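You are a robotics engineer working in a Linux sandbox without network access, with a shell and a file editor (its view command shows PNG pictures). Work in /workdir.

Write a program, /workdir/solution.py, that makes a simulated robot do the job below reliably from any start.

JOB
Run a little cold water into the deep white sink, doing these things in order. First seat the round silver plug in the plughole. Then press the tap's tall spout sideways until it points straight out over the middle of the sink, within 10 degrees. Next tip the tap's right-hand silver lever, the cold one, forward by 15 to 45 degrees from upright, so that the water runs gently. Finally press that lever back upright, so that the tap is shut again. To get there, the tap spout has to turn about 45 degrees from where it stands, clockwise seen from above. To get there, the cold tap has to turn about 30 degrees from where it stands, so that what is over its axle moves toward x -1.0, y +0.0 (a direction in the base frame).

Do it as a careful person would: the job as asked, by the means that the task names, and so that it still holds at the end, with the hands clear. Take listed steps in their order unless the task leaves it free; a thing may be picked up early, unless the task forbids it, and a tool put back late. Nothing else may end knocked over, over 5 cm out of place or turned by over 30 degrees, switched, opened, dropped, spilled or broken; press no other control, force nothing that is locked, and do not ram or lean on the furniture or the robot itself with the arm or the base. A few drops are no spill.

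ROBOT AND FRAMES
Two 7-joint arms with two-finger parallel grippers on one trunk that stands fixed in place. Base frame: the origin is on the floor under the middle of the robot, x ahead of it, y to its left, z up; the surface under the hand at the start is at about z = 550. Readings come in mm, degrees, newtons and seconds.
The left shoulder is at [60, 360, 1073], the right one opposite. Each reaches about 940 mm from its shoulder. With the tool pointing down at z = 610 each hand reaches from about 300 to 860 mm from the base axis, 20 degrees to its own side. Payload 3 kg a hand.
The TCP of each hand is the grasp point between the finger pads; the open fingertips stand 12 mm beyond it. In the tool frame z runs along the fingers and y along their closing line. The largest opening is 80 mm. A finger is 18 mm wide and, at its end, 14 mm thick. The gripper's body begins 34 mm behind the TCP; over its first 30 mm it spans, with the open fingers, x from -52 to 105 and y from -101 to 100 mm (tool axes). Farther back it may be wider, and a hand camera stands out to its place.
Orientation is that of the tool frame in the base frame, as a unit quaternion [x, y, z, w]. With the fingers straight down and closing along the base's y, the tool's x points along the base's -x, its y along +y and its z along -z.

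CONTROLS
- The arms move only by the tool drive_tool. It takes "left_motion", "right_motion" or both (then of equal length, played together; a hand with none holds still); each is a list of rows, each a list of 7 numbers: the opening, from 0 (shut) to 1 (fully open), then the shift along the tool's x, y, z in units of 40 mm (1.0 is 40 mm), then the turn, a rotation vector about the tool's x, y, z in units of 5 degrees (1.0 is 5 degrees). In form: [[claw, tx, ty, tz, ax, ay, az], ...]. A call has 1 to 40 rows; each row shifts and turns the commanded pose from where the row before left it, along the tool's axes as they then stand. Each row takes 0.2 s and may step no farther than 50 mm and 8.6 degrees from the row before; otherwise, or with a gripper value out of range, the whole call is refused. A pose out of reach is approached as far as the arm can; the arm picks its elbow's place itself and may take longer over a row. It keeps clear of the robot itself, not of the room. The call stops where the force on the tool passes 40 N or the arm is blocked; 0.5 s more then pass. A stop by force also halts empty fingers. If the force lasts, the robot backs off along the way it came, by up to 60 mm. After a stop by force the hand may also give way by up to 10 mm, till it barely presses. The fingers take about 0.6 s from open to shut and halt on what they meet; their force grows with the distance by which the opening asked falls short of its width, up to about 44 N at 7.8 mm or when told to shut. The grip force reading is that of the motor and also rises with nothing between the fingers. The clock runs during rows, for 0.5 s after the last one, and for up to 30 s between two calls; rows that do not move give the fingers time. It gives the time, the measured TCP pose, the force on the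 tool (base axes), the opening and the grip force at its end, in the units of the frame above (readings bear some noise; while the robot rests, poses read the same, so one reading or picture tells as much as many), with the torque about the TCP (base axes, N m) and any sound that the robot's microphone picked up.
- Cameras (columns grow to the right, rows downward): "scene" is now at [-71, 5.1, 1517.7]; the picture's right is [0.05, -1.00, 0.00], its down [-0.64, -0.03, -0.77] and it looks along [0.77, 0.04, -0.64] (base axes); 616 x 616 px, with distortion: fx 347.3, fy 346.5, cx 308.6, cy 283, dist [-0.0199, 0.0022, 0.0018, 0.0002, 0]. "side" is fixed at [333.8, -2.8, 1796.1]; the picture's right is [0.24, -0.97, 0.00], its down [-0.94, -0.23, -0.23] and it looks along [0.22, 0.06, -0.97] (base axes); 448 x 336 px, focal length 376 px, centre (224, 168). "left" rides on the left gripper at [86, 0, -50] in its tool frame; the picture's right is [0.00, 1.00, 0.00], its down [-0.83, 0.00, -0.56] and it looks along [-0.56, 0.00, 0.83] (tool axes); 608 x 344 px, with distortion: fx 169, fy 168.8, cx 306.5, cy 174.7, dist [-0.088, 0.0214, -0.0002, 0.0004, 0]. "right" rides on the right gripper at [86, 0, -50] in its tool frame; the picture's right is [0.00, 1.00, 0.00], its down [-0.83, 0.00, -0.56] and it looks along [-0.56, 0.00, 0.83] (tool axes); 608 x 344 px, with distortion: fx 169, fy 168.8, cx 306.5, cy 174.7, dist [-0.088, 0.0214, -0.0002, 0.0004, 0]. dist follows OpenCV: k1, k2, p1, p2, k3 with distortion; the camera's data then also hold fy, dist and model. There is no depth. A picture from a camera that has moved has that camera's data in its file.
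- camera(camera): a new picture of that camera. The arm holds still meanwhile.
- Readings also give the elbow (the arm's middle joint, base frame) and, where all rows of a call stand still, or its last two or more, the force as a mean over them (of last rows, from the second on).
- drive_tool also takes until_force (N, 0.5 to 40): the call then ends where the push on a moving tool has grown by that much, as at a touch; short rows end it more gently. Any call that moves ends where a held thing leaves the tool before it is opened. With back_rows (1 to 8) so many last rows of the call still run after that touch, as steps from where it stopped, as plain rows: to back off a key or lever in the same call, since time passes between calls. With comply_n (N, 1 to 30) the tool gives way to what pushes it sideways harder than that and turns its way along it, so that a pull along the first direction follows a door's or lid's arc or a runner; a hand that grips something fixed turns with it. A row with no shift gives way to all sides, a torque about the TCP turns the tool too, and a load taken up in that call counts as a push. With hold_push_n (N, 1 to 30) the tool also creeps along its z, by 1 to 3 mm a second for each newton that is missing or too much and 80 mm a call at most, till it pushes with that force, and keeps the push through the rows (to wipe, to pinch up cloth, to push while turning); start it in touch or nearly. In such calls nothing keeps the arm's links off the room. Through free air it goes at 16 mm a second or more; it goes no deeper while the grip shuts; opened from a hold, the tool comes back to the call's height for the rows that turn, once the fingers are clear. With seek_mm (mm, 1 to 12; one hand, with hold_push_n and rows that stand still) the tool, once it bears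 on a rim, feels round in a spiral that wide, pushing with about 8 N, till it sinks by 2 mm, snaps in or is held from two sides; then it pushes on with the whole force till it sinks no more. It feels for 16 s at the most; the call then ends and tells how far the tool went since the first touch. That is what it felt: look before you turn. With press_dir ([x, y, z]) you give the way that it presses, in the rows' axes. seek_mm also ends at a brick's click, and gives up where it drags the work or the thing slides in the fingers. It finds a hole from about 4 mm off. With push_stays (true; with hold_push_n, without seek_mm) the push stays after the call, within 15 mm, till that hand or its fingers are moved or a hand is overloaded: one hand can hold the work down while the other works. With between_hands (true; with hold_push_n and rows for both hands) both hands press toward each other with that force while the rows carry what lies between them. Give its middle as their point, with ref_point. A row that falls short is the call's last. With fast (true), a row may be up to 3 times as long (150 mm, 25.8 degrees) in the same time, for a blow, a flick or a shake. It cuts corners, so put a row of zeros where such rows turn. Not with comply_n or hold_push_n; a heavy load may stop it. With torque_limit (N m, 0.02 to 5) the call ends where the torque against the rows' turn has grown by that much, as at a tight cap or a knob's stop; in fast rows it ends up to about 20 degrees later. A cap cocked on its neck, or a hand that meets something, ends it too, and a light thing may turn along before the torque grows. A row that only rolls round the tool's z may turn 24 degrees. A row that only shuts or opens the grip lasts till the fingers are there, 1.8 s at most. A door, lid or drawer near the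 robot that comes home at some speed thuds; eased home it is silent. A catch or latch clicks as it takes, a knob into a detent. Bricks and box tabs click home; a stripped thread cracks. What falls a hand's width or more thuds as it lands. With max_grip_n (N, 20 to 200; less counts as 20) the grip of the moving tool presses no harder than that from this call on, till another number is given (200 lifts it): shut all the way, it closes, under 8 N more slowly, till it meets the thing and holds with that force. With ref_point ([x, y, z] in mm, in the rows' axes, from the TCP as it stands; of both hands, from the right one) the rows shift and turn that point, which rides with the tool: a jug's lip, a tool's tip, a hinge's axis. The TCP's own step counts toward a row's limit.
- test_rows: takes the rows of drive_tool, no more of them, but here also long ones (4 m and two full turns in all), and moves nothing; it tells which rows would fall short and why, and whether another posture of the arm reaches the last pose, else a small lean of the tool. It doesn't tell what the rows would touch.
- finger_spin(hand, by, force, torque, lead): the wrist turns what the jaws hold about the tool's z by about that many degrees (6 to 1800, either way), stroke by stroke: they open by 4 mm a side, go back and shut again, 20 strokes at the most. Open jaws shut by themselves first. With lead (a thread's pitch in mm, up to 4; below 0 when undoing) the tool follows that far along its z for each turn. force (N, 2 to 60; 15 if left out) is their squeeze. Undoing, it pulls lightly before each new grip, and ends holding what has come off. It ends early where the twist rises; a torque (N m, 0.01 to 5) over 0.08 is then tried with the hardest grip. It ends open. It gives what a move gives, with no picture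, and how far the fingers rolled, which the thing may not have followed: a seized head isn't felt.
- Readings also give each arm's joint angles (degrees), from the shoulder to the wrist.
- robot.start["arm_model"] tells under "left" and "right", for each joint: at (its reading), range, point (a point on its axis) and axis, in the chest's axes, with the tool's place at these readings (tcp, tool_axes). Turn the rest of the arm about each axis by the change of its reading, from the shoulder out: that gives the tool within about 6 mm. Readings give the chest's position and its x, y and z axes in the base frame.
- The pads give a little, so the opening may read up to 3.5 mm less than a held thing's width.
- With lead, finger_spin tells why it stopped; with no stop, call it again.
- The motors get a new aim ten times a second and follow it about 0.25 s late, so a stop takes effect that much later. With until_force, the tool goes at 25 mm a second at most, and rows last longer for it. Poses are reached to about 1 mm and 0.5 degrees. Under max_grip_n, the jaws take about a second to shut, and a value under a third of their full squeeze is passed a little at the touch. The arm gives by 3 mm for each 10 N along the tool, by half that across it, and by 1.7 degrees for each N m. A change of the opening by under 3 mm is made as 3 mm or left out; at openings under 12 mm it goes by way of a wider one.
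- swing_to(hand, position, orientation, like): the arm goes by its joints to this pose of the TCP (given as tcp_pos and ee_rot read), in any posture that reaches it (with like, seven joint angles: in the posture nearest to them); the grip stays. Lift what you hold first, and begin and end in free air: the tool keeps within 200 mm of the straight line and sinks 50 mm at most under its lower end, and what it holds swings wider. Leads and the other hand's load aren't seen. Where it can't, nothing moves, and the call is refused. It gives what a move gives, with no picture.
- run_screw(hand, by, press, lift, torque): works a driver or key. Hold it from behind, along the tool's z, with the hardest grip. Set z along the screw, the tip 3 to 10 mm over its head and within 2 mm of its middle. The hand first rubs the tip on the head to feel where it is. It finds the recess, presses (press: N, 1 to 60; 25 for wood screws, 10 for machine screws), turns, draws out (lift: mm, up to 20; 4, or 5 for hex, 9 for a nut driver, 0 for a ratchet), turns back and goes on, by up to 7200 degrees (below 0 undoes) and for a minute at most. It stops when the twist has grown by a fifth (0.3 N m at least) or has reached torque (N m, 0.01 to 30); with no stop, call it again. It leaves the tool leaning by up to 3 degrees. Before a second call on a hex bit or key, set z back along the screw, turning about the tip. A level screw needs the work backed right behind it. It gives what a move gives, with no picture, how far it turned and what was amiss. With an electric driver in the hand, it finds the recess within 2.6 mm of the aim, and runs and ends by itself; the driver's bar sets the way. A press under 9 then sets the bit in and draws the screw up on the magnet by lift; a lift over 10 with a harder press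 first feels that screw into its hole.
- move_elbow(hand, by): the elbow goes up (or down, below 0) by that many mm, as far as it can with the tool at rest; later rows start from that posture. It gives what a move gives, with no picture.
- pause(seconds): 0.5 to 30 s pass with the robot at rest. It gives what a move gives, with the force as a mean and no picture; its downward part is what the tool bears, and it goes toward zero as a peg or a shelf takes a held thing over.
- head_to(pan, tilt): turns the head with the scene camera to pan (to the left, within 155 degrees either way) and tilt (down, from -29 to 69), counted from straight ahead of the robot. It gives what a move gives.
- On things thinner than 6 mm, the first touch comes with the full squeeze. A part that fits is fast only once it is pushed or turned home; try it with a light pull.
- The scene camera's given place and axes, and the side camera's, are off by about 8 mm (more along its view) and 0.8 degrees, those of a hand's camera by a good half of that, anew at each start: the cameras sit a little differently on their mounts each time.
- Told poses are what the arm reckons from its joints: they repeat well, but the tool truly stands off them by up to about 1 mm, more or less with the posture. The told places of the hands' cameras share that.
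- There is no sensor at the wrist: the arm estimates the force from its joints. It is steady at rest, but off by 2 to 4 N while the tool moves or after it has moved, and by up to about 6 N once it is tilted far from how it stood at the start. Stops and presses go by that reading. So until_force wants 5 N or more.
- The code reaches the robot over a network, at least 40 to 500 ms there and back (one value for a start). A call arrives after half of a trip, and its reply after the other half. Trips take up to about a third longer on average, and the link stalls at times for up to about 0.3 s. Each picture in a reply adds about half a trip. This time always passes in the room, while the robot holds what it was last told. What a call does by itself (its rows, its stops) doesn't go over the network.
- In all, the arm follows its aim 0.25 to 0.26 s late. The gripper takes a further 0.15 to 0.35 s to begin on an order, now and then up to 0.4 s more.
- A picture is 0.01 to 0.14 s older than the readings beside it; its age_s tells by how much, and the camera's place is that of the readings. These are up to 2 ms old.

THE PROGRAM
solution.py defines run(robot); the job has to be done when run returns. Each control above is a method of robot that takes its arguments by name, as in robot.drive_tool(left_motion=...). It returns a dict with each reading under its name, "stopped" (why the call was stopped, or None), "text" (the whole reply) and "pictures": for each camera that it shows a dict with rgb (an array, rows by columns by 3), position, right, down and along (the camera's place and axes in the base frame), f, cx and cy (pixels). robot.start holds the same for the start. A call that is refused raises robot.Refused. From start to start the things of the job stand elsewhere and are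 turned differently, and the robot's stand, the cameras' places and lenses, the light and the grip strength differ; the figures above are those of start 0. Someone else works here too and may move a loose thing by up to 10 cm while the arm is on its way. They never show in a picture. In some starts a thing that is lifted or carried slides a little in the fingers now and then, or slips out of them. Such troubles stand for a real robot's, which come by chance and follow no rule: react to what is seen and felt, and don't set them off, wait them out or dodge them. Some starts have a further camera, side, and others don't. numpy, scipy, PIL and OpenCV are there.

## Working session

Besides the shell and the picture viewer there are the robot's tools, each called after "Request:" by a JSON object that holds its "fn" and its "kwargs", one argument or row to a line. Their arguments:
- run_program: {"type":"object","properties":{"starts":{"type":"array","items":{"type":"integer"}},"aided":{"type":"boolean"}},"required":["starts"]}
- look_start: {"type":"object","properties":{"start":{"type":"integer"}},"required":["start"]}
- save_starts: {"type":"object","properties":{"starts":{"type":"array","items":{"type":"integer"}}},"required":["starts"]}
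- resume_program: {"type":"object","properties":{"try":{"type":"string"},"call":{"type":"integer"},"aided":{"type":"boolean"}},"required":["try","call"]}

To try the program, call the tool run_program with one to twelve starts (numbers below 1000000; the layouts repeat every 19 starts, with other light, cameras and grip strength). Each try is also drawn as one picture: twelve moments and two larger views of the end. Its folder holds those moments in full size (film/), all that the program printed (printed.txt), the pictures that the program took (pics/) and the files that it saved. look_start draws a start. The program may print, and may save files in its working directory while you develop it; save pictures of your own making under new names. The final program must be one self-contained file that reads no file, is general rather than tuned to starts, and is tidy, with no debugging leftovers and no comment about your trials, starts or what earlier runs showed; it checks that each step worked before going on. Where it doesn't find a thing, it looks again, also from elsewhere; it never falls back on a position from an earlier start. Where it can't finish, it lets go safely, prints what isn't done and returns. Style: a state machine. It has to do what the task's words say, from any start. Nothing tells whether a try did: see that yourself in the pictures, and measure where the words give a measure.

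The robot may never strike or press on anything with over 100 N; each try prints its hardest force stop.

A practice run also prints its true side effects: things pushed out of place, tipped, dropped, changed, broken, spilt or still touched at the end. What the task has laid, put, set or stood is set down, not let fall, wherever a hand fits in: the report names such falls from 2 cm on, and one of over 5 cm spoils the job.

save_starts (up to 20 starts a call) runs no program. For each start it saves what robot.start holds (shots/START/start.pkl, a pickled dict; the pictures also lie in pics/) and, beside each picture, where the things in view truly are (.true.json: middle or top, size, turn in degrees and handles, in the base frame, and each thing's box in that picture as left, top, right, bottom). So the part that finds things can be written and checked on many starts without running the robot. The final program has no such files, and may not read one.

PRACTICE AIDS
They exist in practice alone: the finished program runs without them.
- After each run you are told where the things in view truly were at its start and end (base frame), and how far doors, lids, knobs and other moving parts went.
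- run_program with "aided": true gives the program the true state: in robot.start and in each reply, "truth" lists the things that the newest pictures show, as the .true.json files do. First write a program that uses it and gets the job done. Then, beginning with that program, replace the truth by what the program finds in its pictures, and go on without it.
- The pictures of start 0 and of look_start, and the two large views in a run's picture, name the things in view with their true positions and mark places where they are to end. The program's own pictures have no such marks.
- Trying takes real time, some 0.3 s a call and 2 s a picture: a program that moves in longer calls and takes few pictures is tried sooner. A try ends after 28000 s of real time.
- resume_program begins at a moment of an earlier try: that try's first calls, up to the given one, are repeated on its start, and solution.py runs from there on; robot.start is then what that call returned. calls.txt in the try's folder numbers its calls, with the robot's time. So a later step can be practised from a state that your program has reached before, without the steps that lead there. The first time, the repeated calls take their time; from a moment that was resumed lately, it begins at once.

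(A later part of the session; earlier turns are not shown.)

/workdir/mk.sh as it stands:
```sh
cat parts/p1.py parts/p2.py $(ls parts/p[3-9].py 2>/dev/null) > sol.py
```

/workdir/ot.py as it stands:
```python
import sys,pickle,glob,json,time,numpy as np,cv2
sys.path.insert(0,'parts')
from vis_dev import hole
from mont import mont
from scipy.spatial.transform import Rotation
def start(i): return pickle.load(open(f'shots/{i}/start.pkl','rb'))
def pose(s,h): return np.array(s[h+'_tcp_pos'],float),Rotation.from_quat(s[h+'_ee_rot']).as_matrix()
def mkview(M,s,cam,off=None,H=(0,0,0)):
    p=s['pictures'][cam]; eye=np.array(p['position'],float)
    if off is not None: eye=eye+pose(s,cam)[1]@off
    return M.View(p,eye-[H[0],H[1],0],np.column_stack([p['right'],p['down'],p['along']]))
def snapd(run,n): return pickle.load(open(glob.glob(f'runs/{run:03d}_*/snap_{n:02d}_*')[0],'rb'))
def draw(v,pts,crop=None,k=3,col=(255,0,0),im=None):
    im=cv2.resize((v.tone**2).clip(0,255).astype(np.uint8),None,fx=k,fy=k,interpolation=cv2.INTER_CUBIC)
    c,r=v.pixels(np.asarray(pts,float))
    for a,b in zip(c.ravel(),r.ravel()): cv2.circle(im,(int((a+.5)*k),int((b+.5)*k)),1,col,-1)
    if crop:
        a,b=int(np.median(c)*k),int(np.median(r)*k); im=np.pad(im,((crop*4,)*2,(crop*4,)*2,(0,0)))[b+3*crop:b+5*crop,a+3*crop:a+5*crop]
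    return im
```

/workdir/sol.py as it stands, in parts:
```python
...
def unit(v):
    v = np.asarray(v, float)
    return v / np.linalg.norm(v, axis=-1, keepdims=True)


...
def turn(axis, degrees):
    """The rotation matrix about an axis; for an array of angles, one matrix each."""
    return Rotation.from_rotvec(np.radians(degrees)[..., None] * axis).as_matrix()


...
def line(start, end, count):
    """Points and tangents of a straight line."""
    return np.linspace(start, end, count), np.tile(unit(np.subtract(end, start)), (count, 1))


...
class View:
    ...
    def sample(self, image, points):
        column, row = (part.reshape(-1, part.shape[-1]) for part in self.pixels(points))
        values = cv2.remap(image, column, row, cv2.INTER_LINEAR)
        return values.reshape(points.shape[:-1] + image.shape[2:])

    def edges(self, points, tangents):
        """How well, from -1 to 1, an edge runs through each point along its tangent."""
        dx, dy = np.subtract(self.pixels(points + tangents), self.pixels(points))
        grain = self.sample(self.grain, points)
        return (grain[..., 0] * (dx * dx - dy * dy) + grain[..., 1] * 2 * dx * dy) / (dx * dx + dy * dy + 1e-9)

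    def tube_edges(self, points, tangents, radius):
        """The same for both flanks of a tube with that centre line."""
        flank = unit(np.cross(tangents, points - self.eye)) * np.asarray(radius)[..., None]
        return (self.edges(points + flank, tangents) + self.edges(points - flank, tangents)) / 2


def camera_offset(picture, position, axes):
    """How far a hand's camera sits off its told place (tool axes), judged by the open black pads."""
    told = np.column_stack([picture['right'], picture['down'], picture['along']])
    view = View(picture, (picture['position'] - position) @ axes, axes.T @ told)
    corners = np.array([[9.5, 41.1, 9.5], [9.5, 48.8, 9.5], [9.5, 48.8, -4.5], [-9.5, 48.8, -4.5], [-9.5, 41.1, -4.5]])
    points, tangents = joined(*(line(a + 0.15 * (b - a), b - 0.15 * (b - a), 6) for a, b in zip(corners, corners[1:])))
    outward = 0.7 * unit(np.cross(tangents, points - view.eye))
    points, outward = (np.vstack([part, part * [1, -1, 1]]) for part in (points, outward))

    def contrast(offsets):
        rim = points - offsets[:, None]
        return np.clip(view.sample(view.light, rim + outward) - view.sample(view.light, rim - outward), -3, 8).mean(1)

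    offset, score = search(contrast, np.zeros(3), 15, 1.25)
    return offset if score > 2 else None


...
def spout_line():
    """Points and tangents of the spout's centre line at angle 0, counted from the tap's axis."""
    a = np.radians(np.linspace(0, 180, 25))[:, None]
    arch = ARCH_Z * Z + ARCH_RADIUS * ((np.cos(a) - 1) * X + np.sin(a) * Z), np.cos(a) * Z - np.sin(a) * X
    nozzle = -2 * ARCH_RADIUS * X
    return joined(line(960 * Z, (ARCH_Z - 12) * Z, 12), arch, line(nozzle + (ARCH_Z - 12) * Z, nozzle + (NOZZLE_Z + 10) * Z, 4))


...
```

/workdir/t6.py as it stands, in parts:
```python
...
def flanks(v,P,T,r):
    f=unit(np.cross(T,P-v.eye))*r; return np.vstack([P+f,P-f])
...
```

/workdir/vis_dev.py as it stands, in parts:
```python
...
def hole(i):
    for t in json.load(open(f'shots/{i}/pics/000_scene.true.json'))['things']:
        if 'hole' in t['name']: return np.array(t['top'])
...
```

View /workdir/my/a.png

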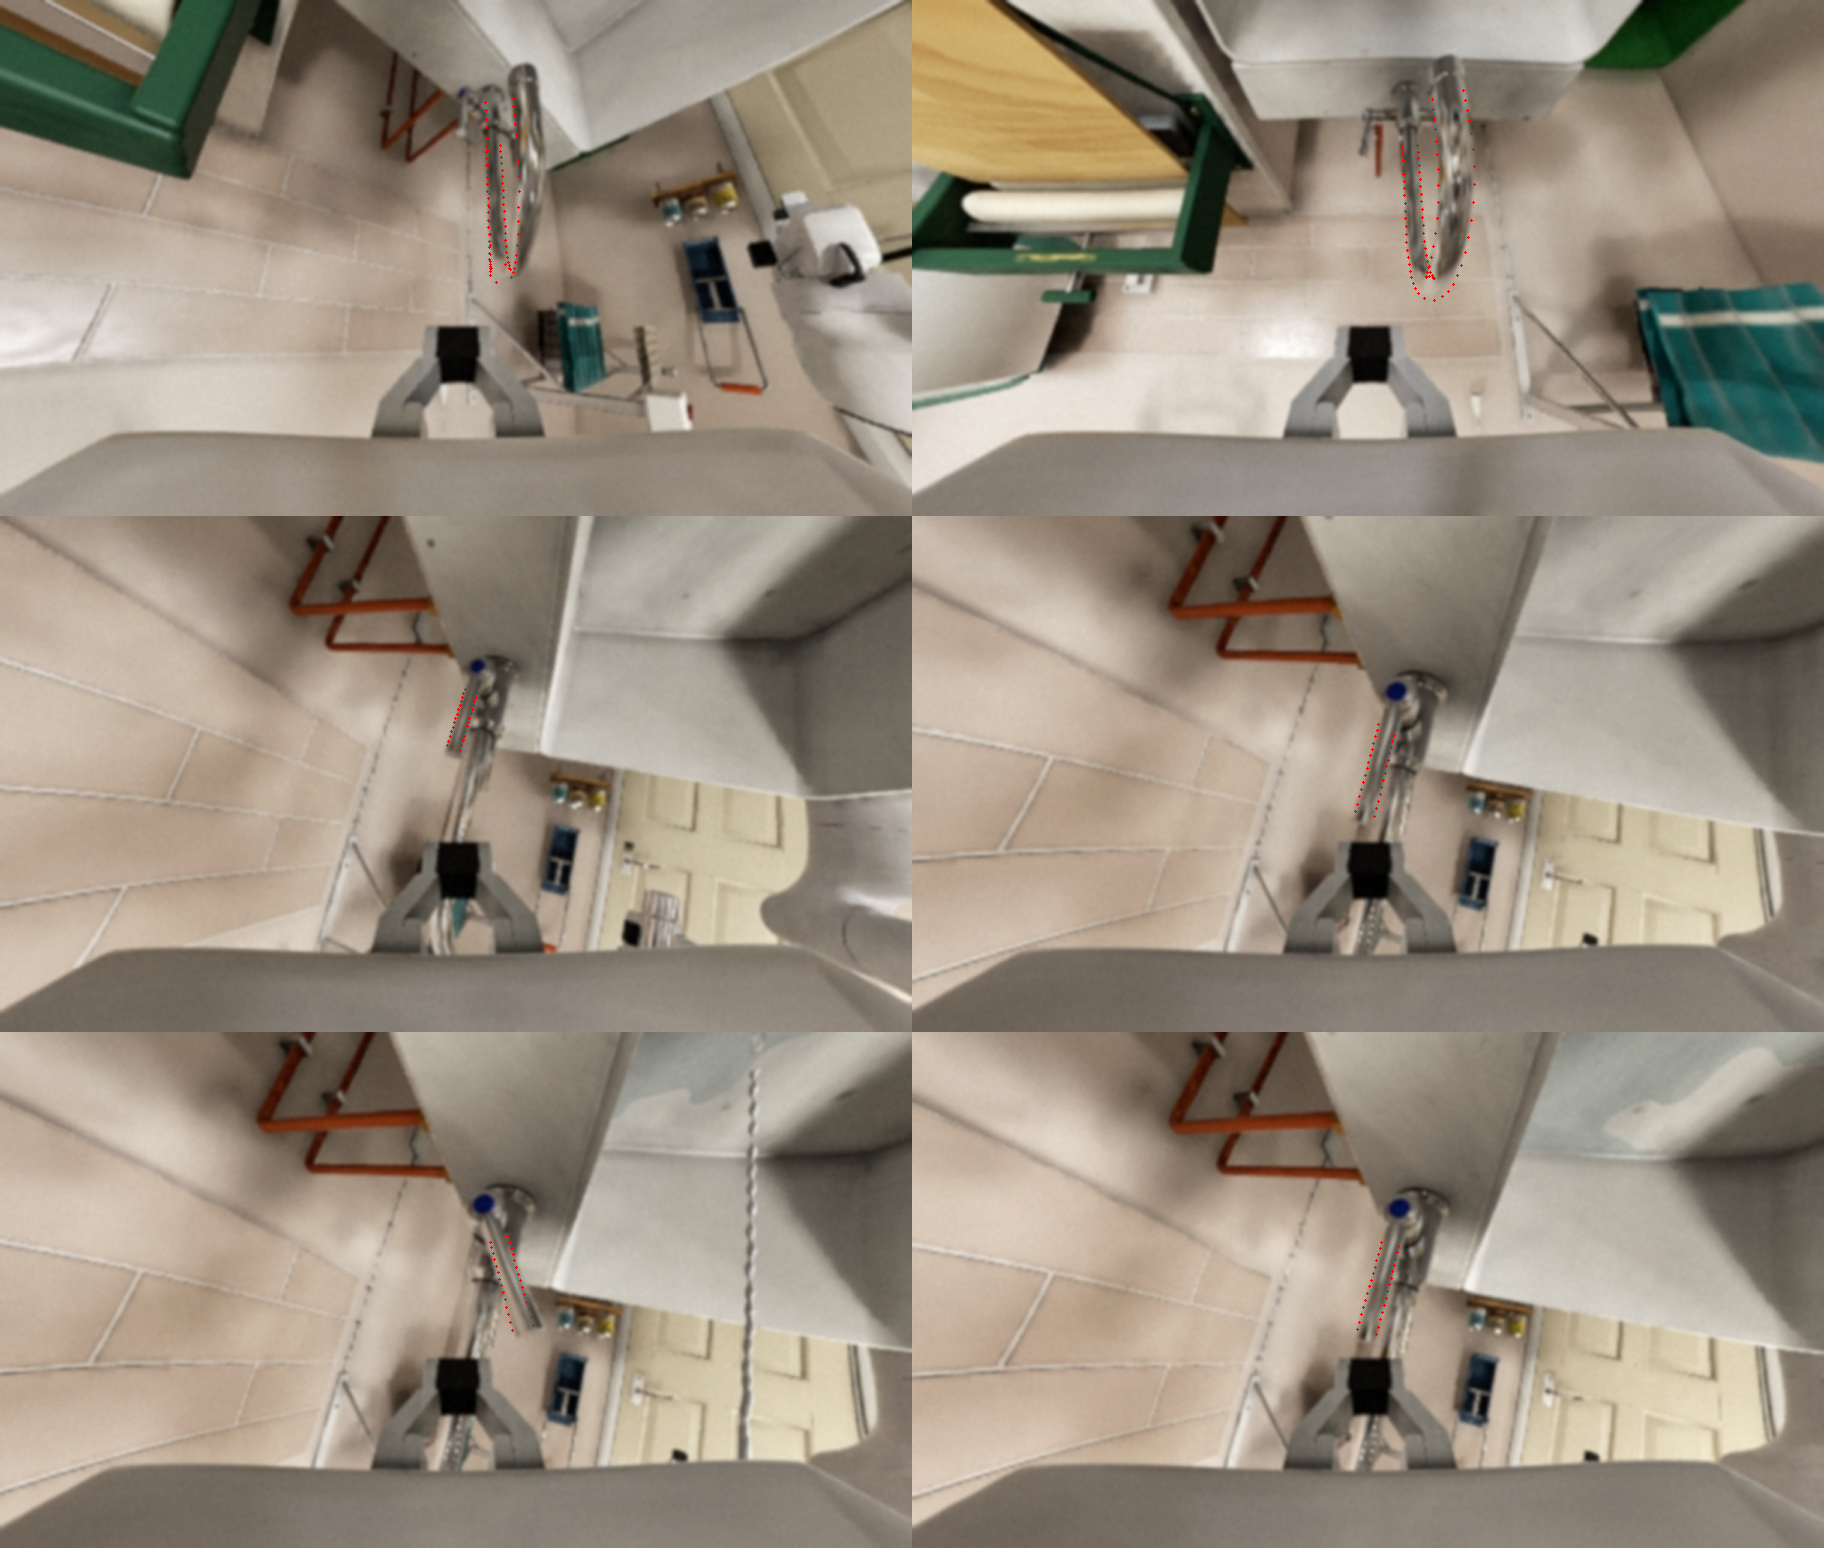

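```bash
cd /workdir && python - <<'EOF'
s=open('parts/p1.py').read()
a=s.index('    def tube_edges'); b=s.index('def camera_offset')
s=s[:a]+'''    def tube_edges(self, points, tangents, radius):
        """The same for a shiny tube's flanks. Its own streaks do not count: there is none beside it."""
        rays = points - self.eye
        across = unit(np.cross(tangents, rays))
        beside = radius + 2.5 * np.linalg.norm(rays, axis=-1, keepdims=True) / self.focal[0]
        return sum(self.edges(points + side * radius * across, tangents)
                   - 0.7 * np.maximum(self.edges(points + side * beside * across, tangents), 0)
                   for side in (-1, 1)) / 2


'''+s[b:]
open('parts/p1.py','w').write(s)
EOF
sh mk.sh; cat > t7.py <<'EOF'
from ot import *
import sol as M
from sol import X,Y,Z,turn,unit,line,joined,search
np.set_printoptions(precision=1,suppress=True)
off=pickle.load(open('my/off.pkl','rb'))[0,'right']; H=hole(0)
def load(ns,name):
    o=[]
    for n in ns:
        s=snapd(5,n); o.append((mkview(M,s,'right',off,H),{t['name']:t.get('now') for t in s['truth']}[name]))
    return o
S=load((1,3,8,7,5),'tap spout')
def sc(p):
    out=[]
    for R_,Z_,r,dx,dy in p:
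        M.ARCH_RADIUS,M.ARCH_Z=R_,Z_; P,T=M.spout_line()
        out.append(np.mean([v.tube_edges((P@turn(Z,-a)+[272+dx,dy,0])[None],(T@turn(Z,-a))[None],r).mean() for v,a in S]))
    return np.array(out)
from scipy.optimize import differential_evolution as de
r=de(lambda p:-sc([p])[0],[(88,102),(1100,1125),(9,15),(-4,4),(-4,4)],seed=1,maxiter=25,popsize=10,polish=False); print(r.x,-r.fun)
L=load((10,12,18,21,24,14,16,22),'cold tap')
def sl(p):
    y0,y1,r,dx=p; P,T=line([0,y0,24],[0,y1,78],14)
    return np.mean([v.tube_edges((P@turn(Y,a)+[272+dx,0,910])[None],(T@turn(Y,a))[None],r).mean() for v,a in L])
r=de(lambda p:-sl(p),[(-76,-58),(-84,-64),(3,8),(-3,3)],seed=1,maxiter=25,popsize=10,polish=False); print(r.x,-r.fun)
# blue cap
A=np.zeros((3,3));b=np.zeros(3)
for v,_ in L+S[:1]:
    t=v.tone; m=t[...,2]-np.maximum(t[...,0],t[...,1])
    g=np.array([[x,y,910.] for x in np.arange(255,290,.5) for y in np.arange(-95,-55,.5)]); w=np.maximum(v.sample(m,g[None])[0]-1,0); c=w@g/w.sum(); print(c,m.max().round(1),(w>0).sum()/4)
    d=unit(c-v.eye); Q=np.eye(3)-np.outer(d,d); A+=Q; b+=Q@c
print(np.linalg.solve(A,b))
EOF
python t7.py
```

```text
[  96.9 1109.8   11.5    2.1   -0.5] 0.2952919602394104
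[-68.1 -75.2   6.    1.5] 0.32597655057907104
[274.5 -71.1 910. ] 4.2 166.75
[273.8 -70.6 910. ] 4.5 231.0
[273.6 -70.5 910. ] 4.6 244.75
[275.5 -69.3 910. ] 4.6 338.5
[273.7 -71.1 910. ] 4.5 230.5
[272.7 -69.7 910. ] 4.3 323.0
[273.3 -69.7 910. ] 4.3 310.25
[274.1 -70.6 910. ] 4.7 302.25
[275.6 -72.2 910. ] 1.4 14.75
[273.1 -73.  911.5]
```

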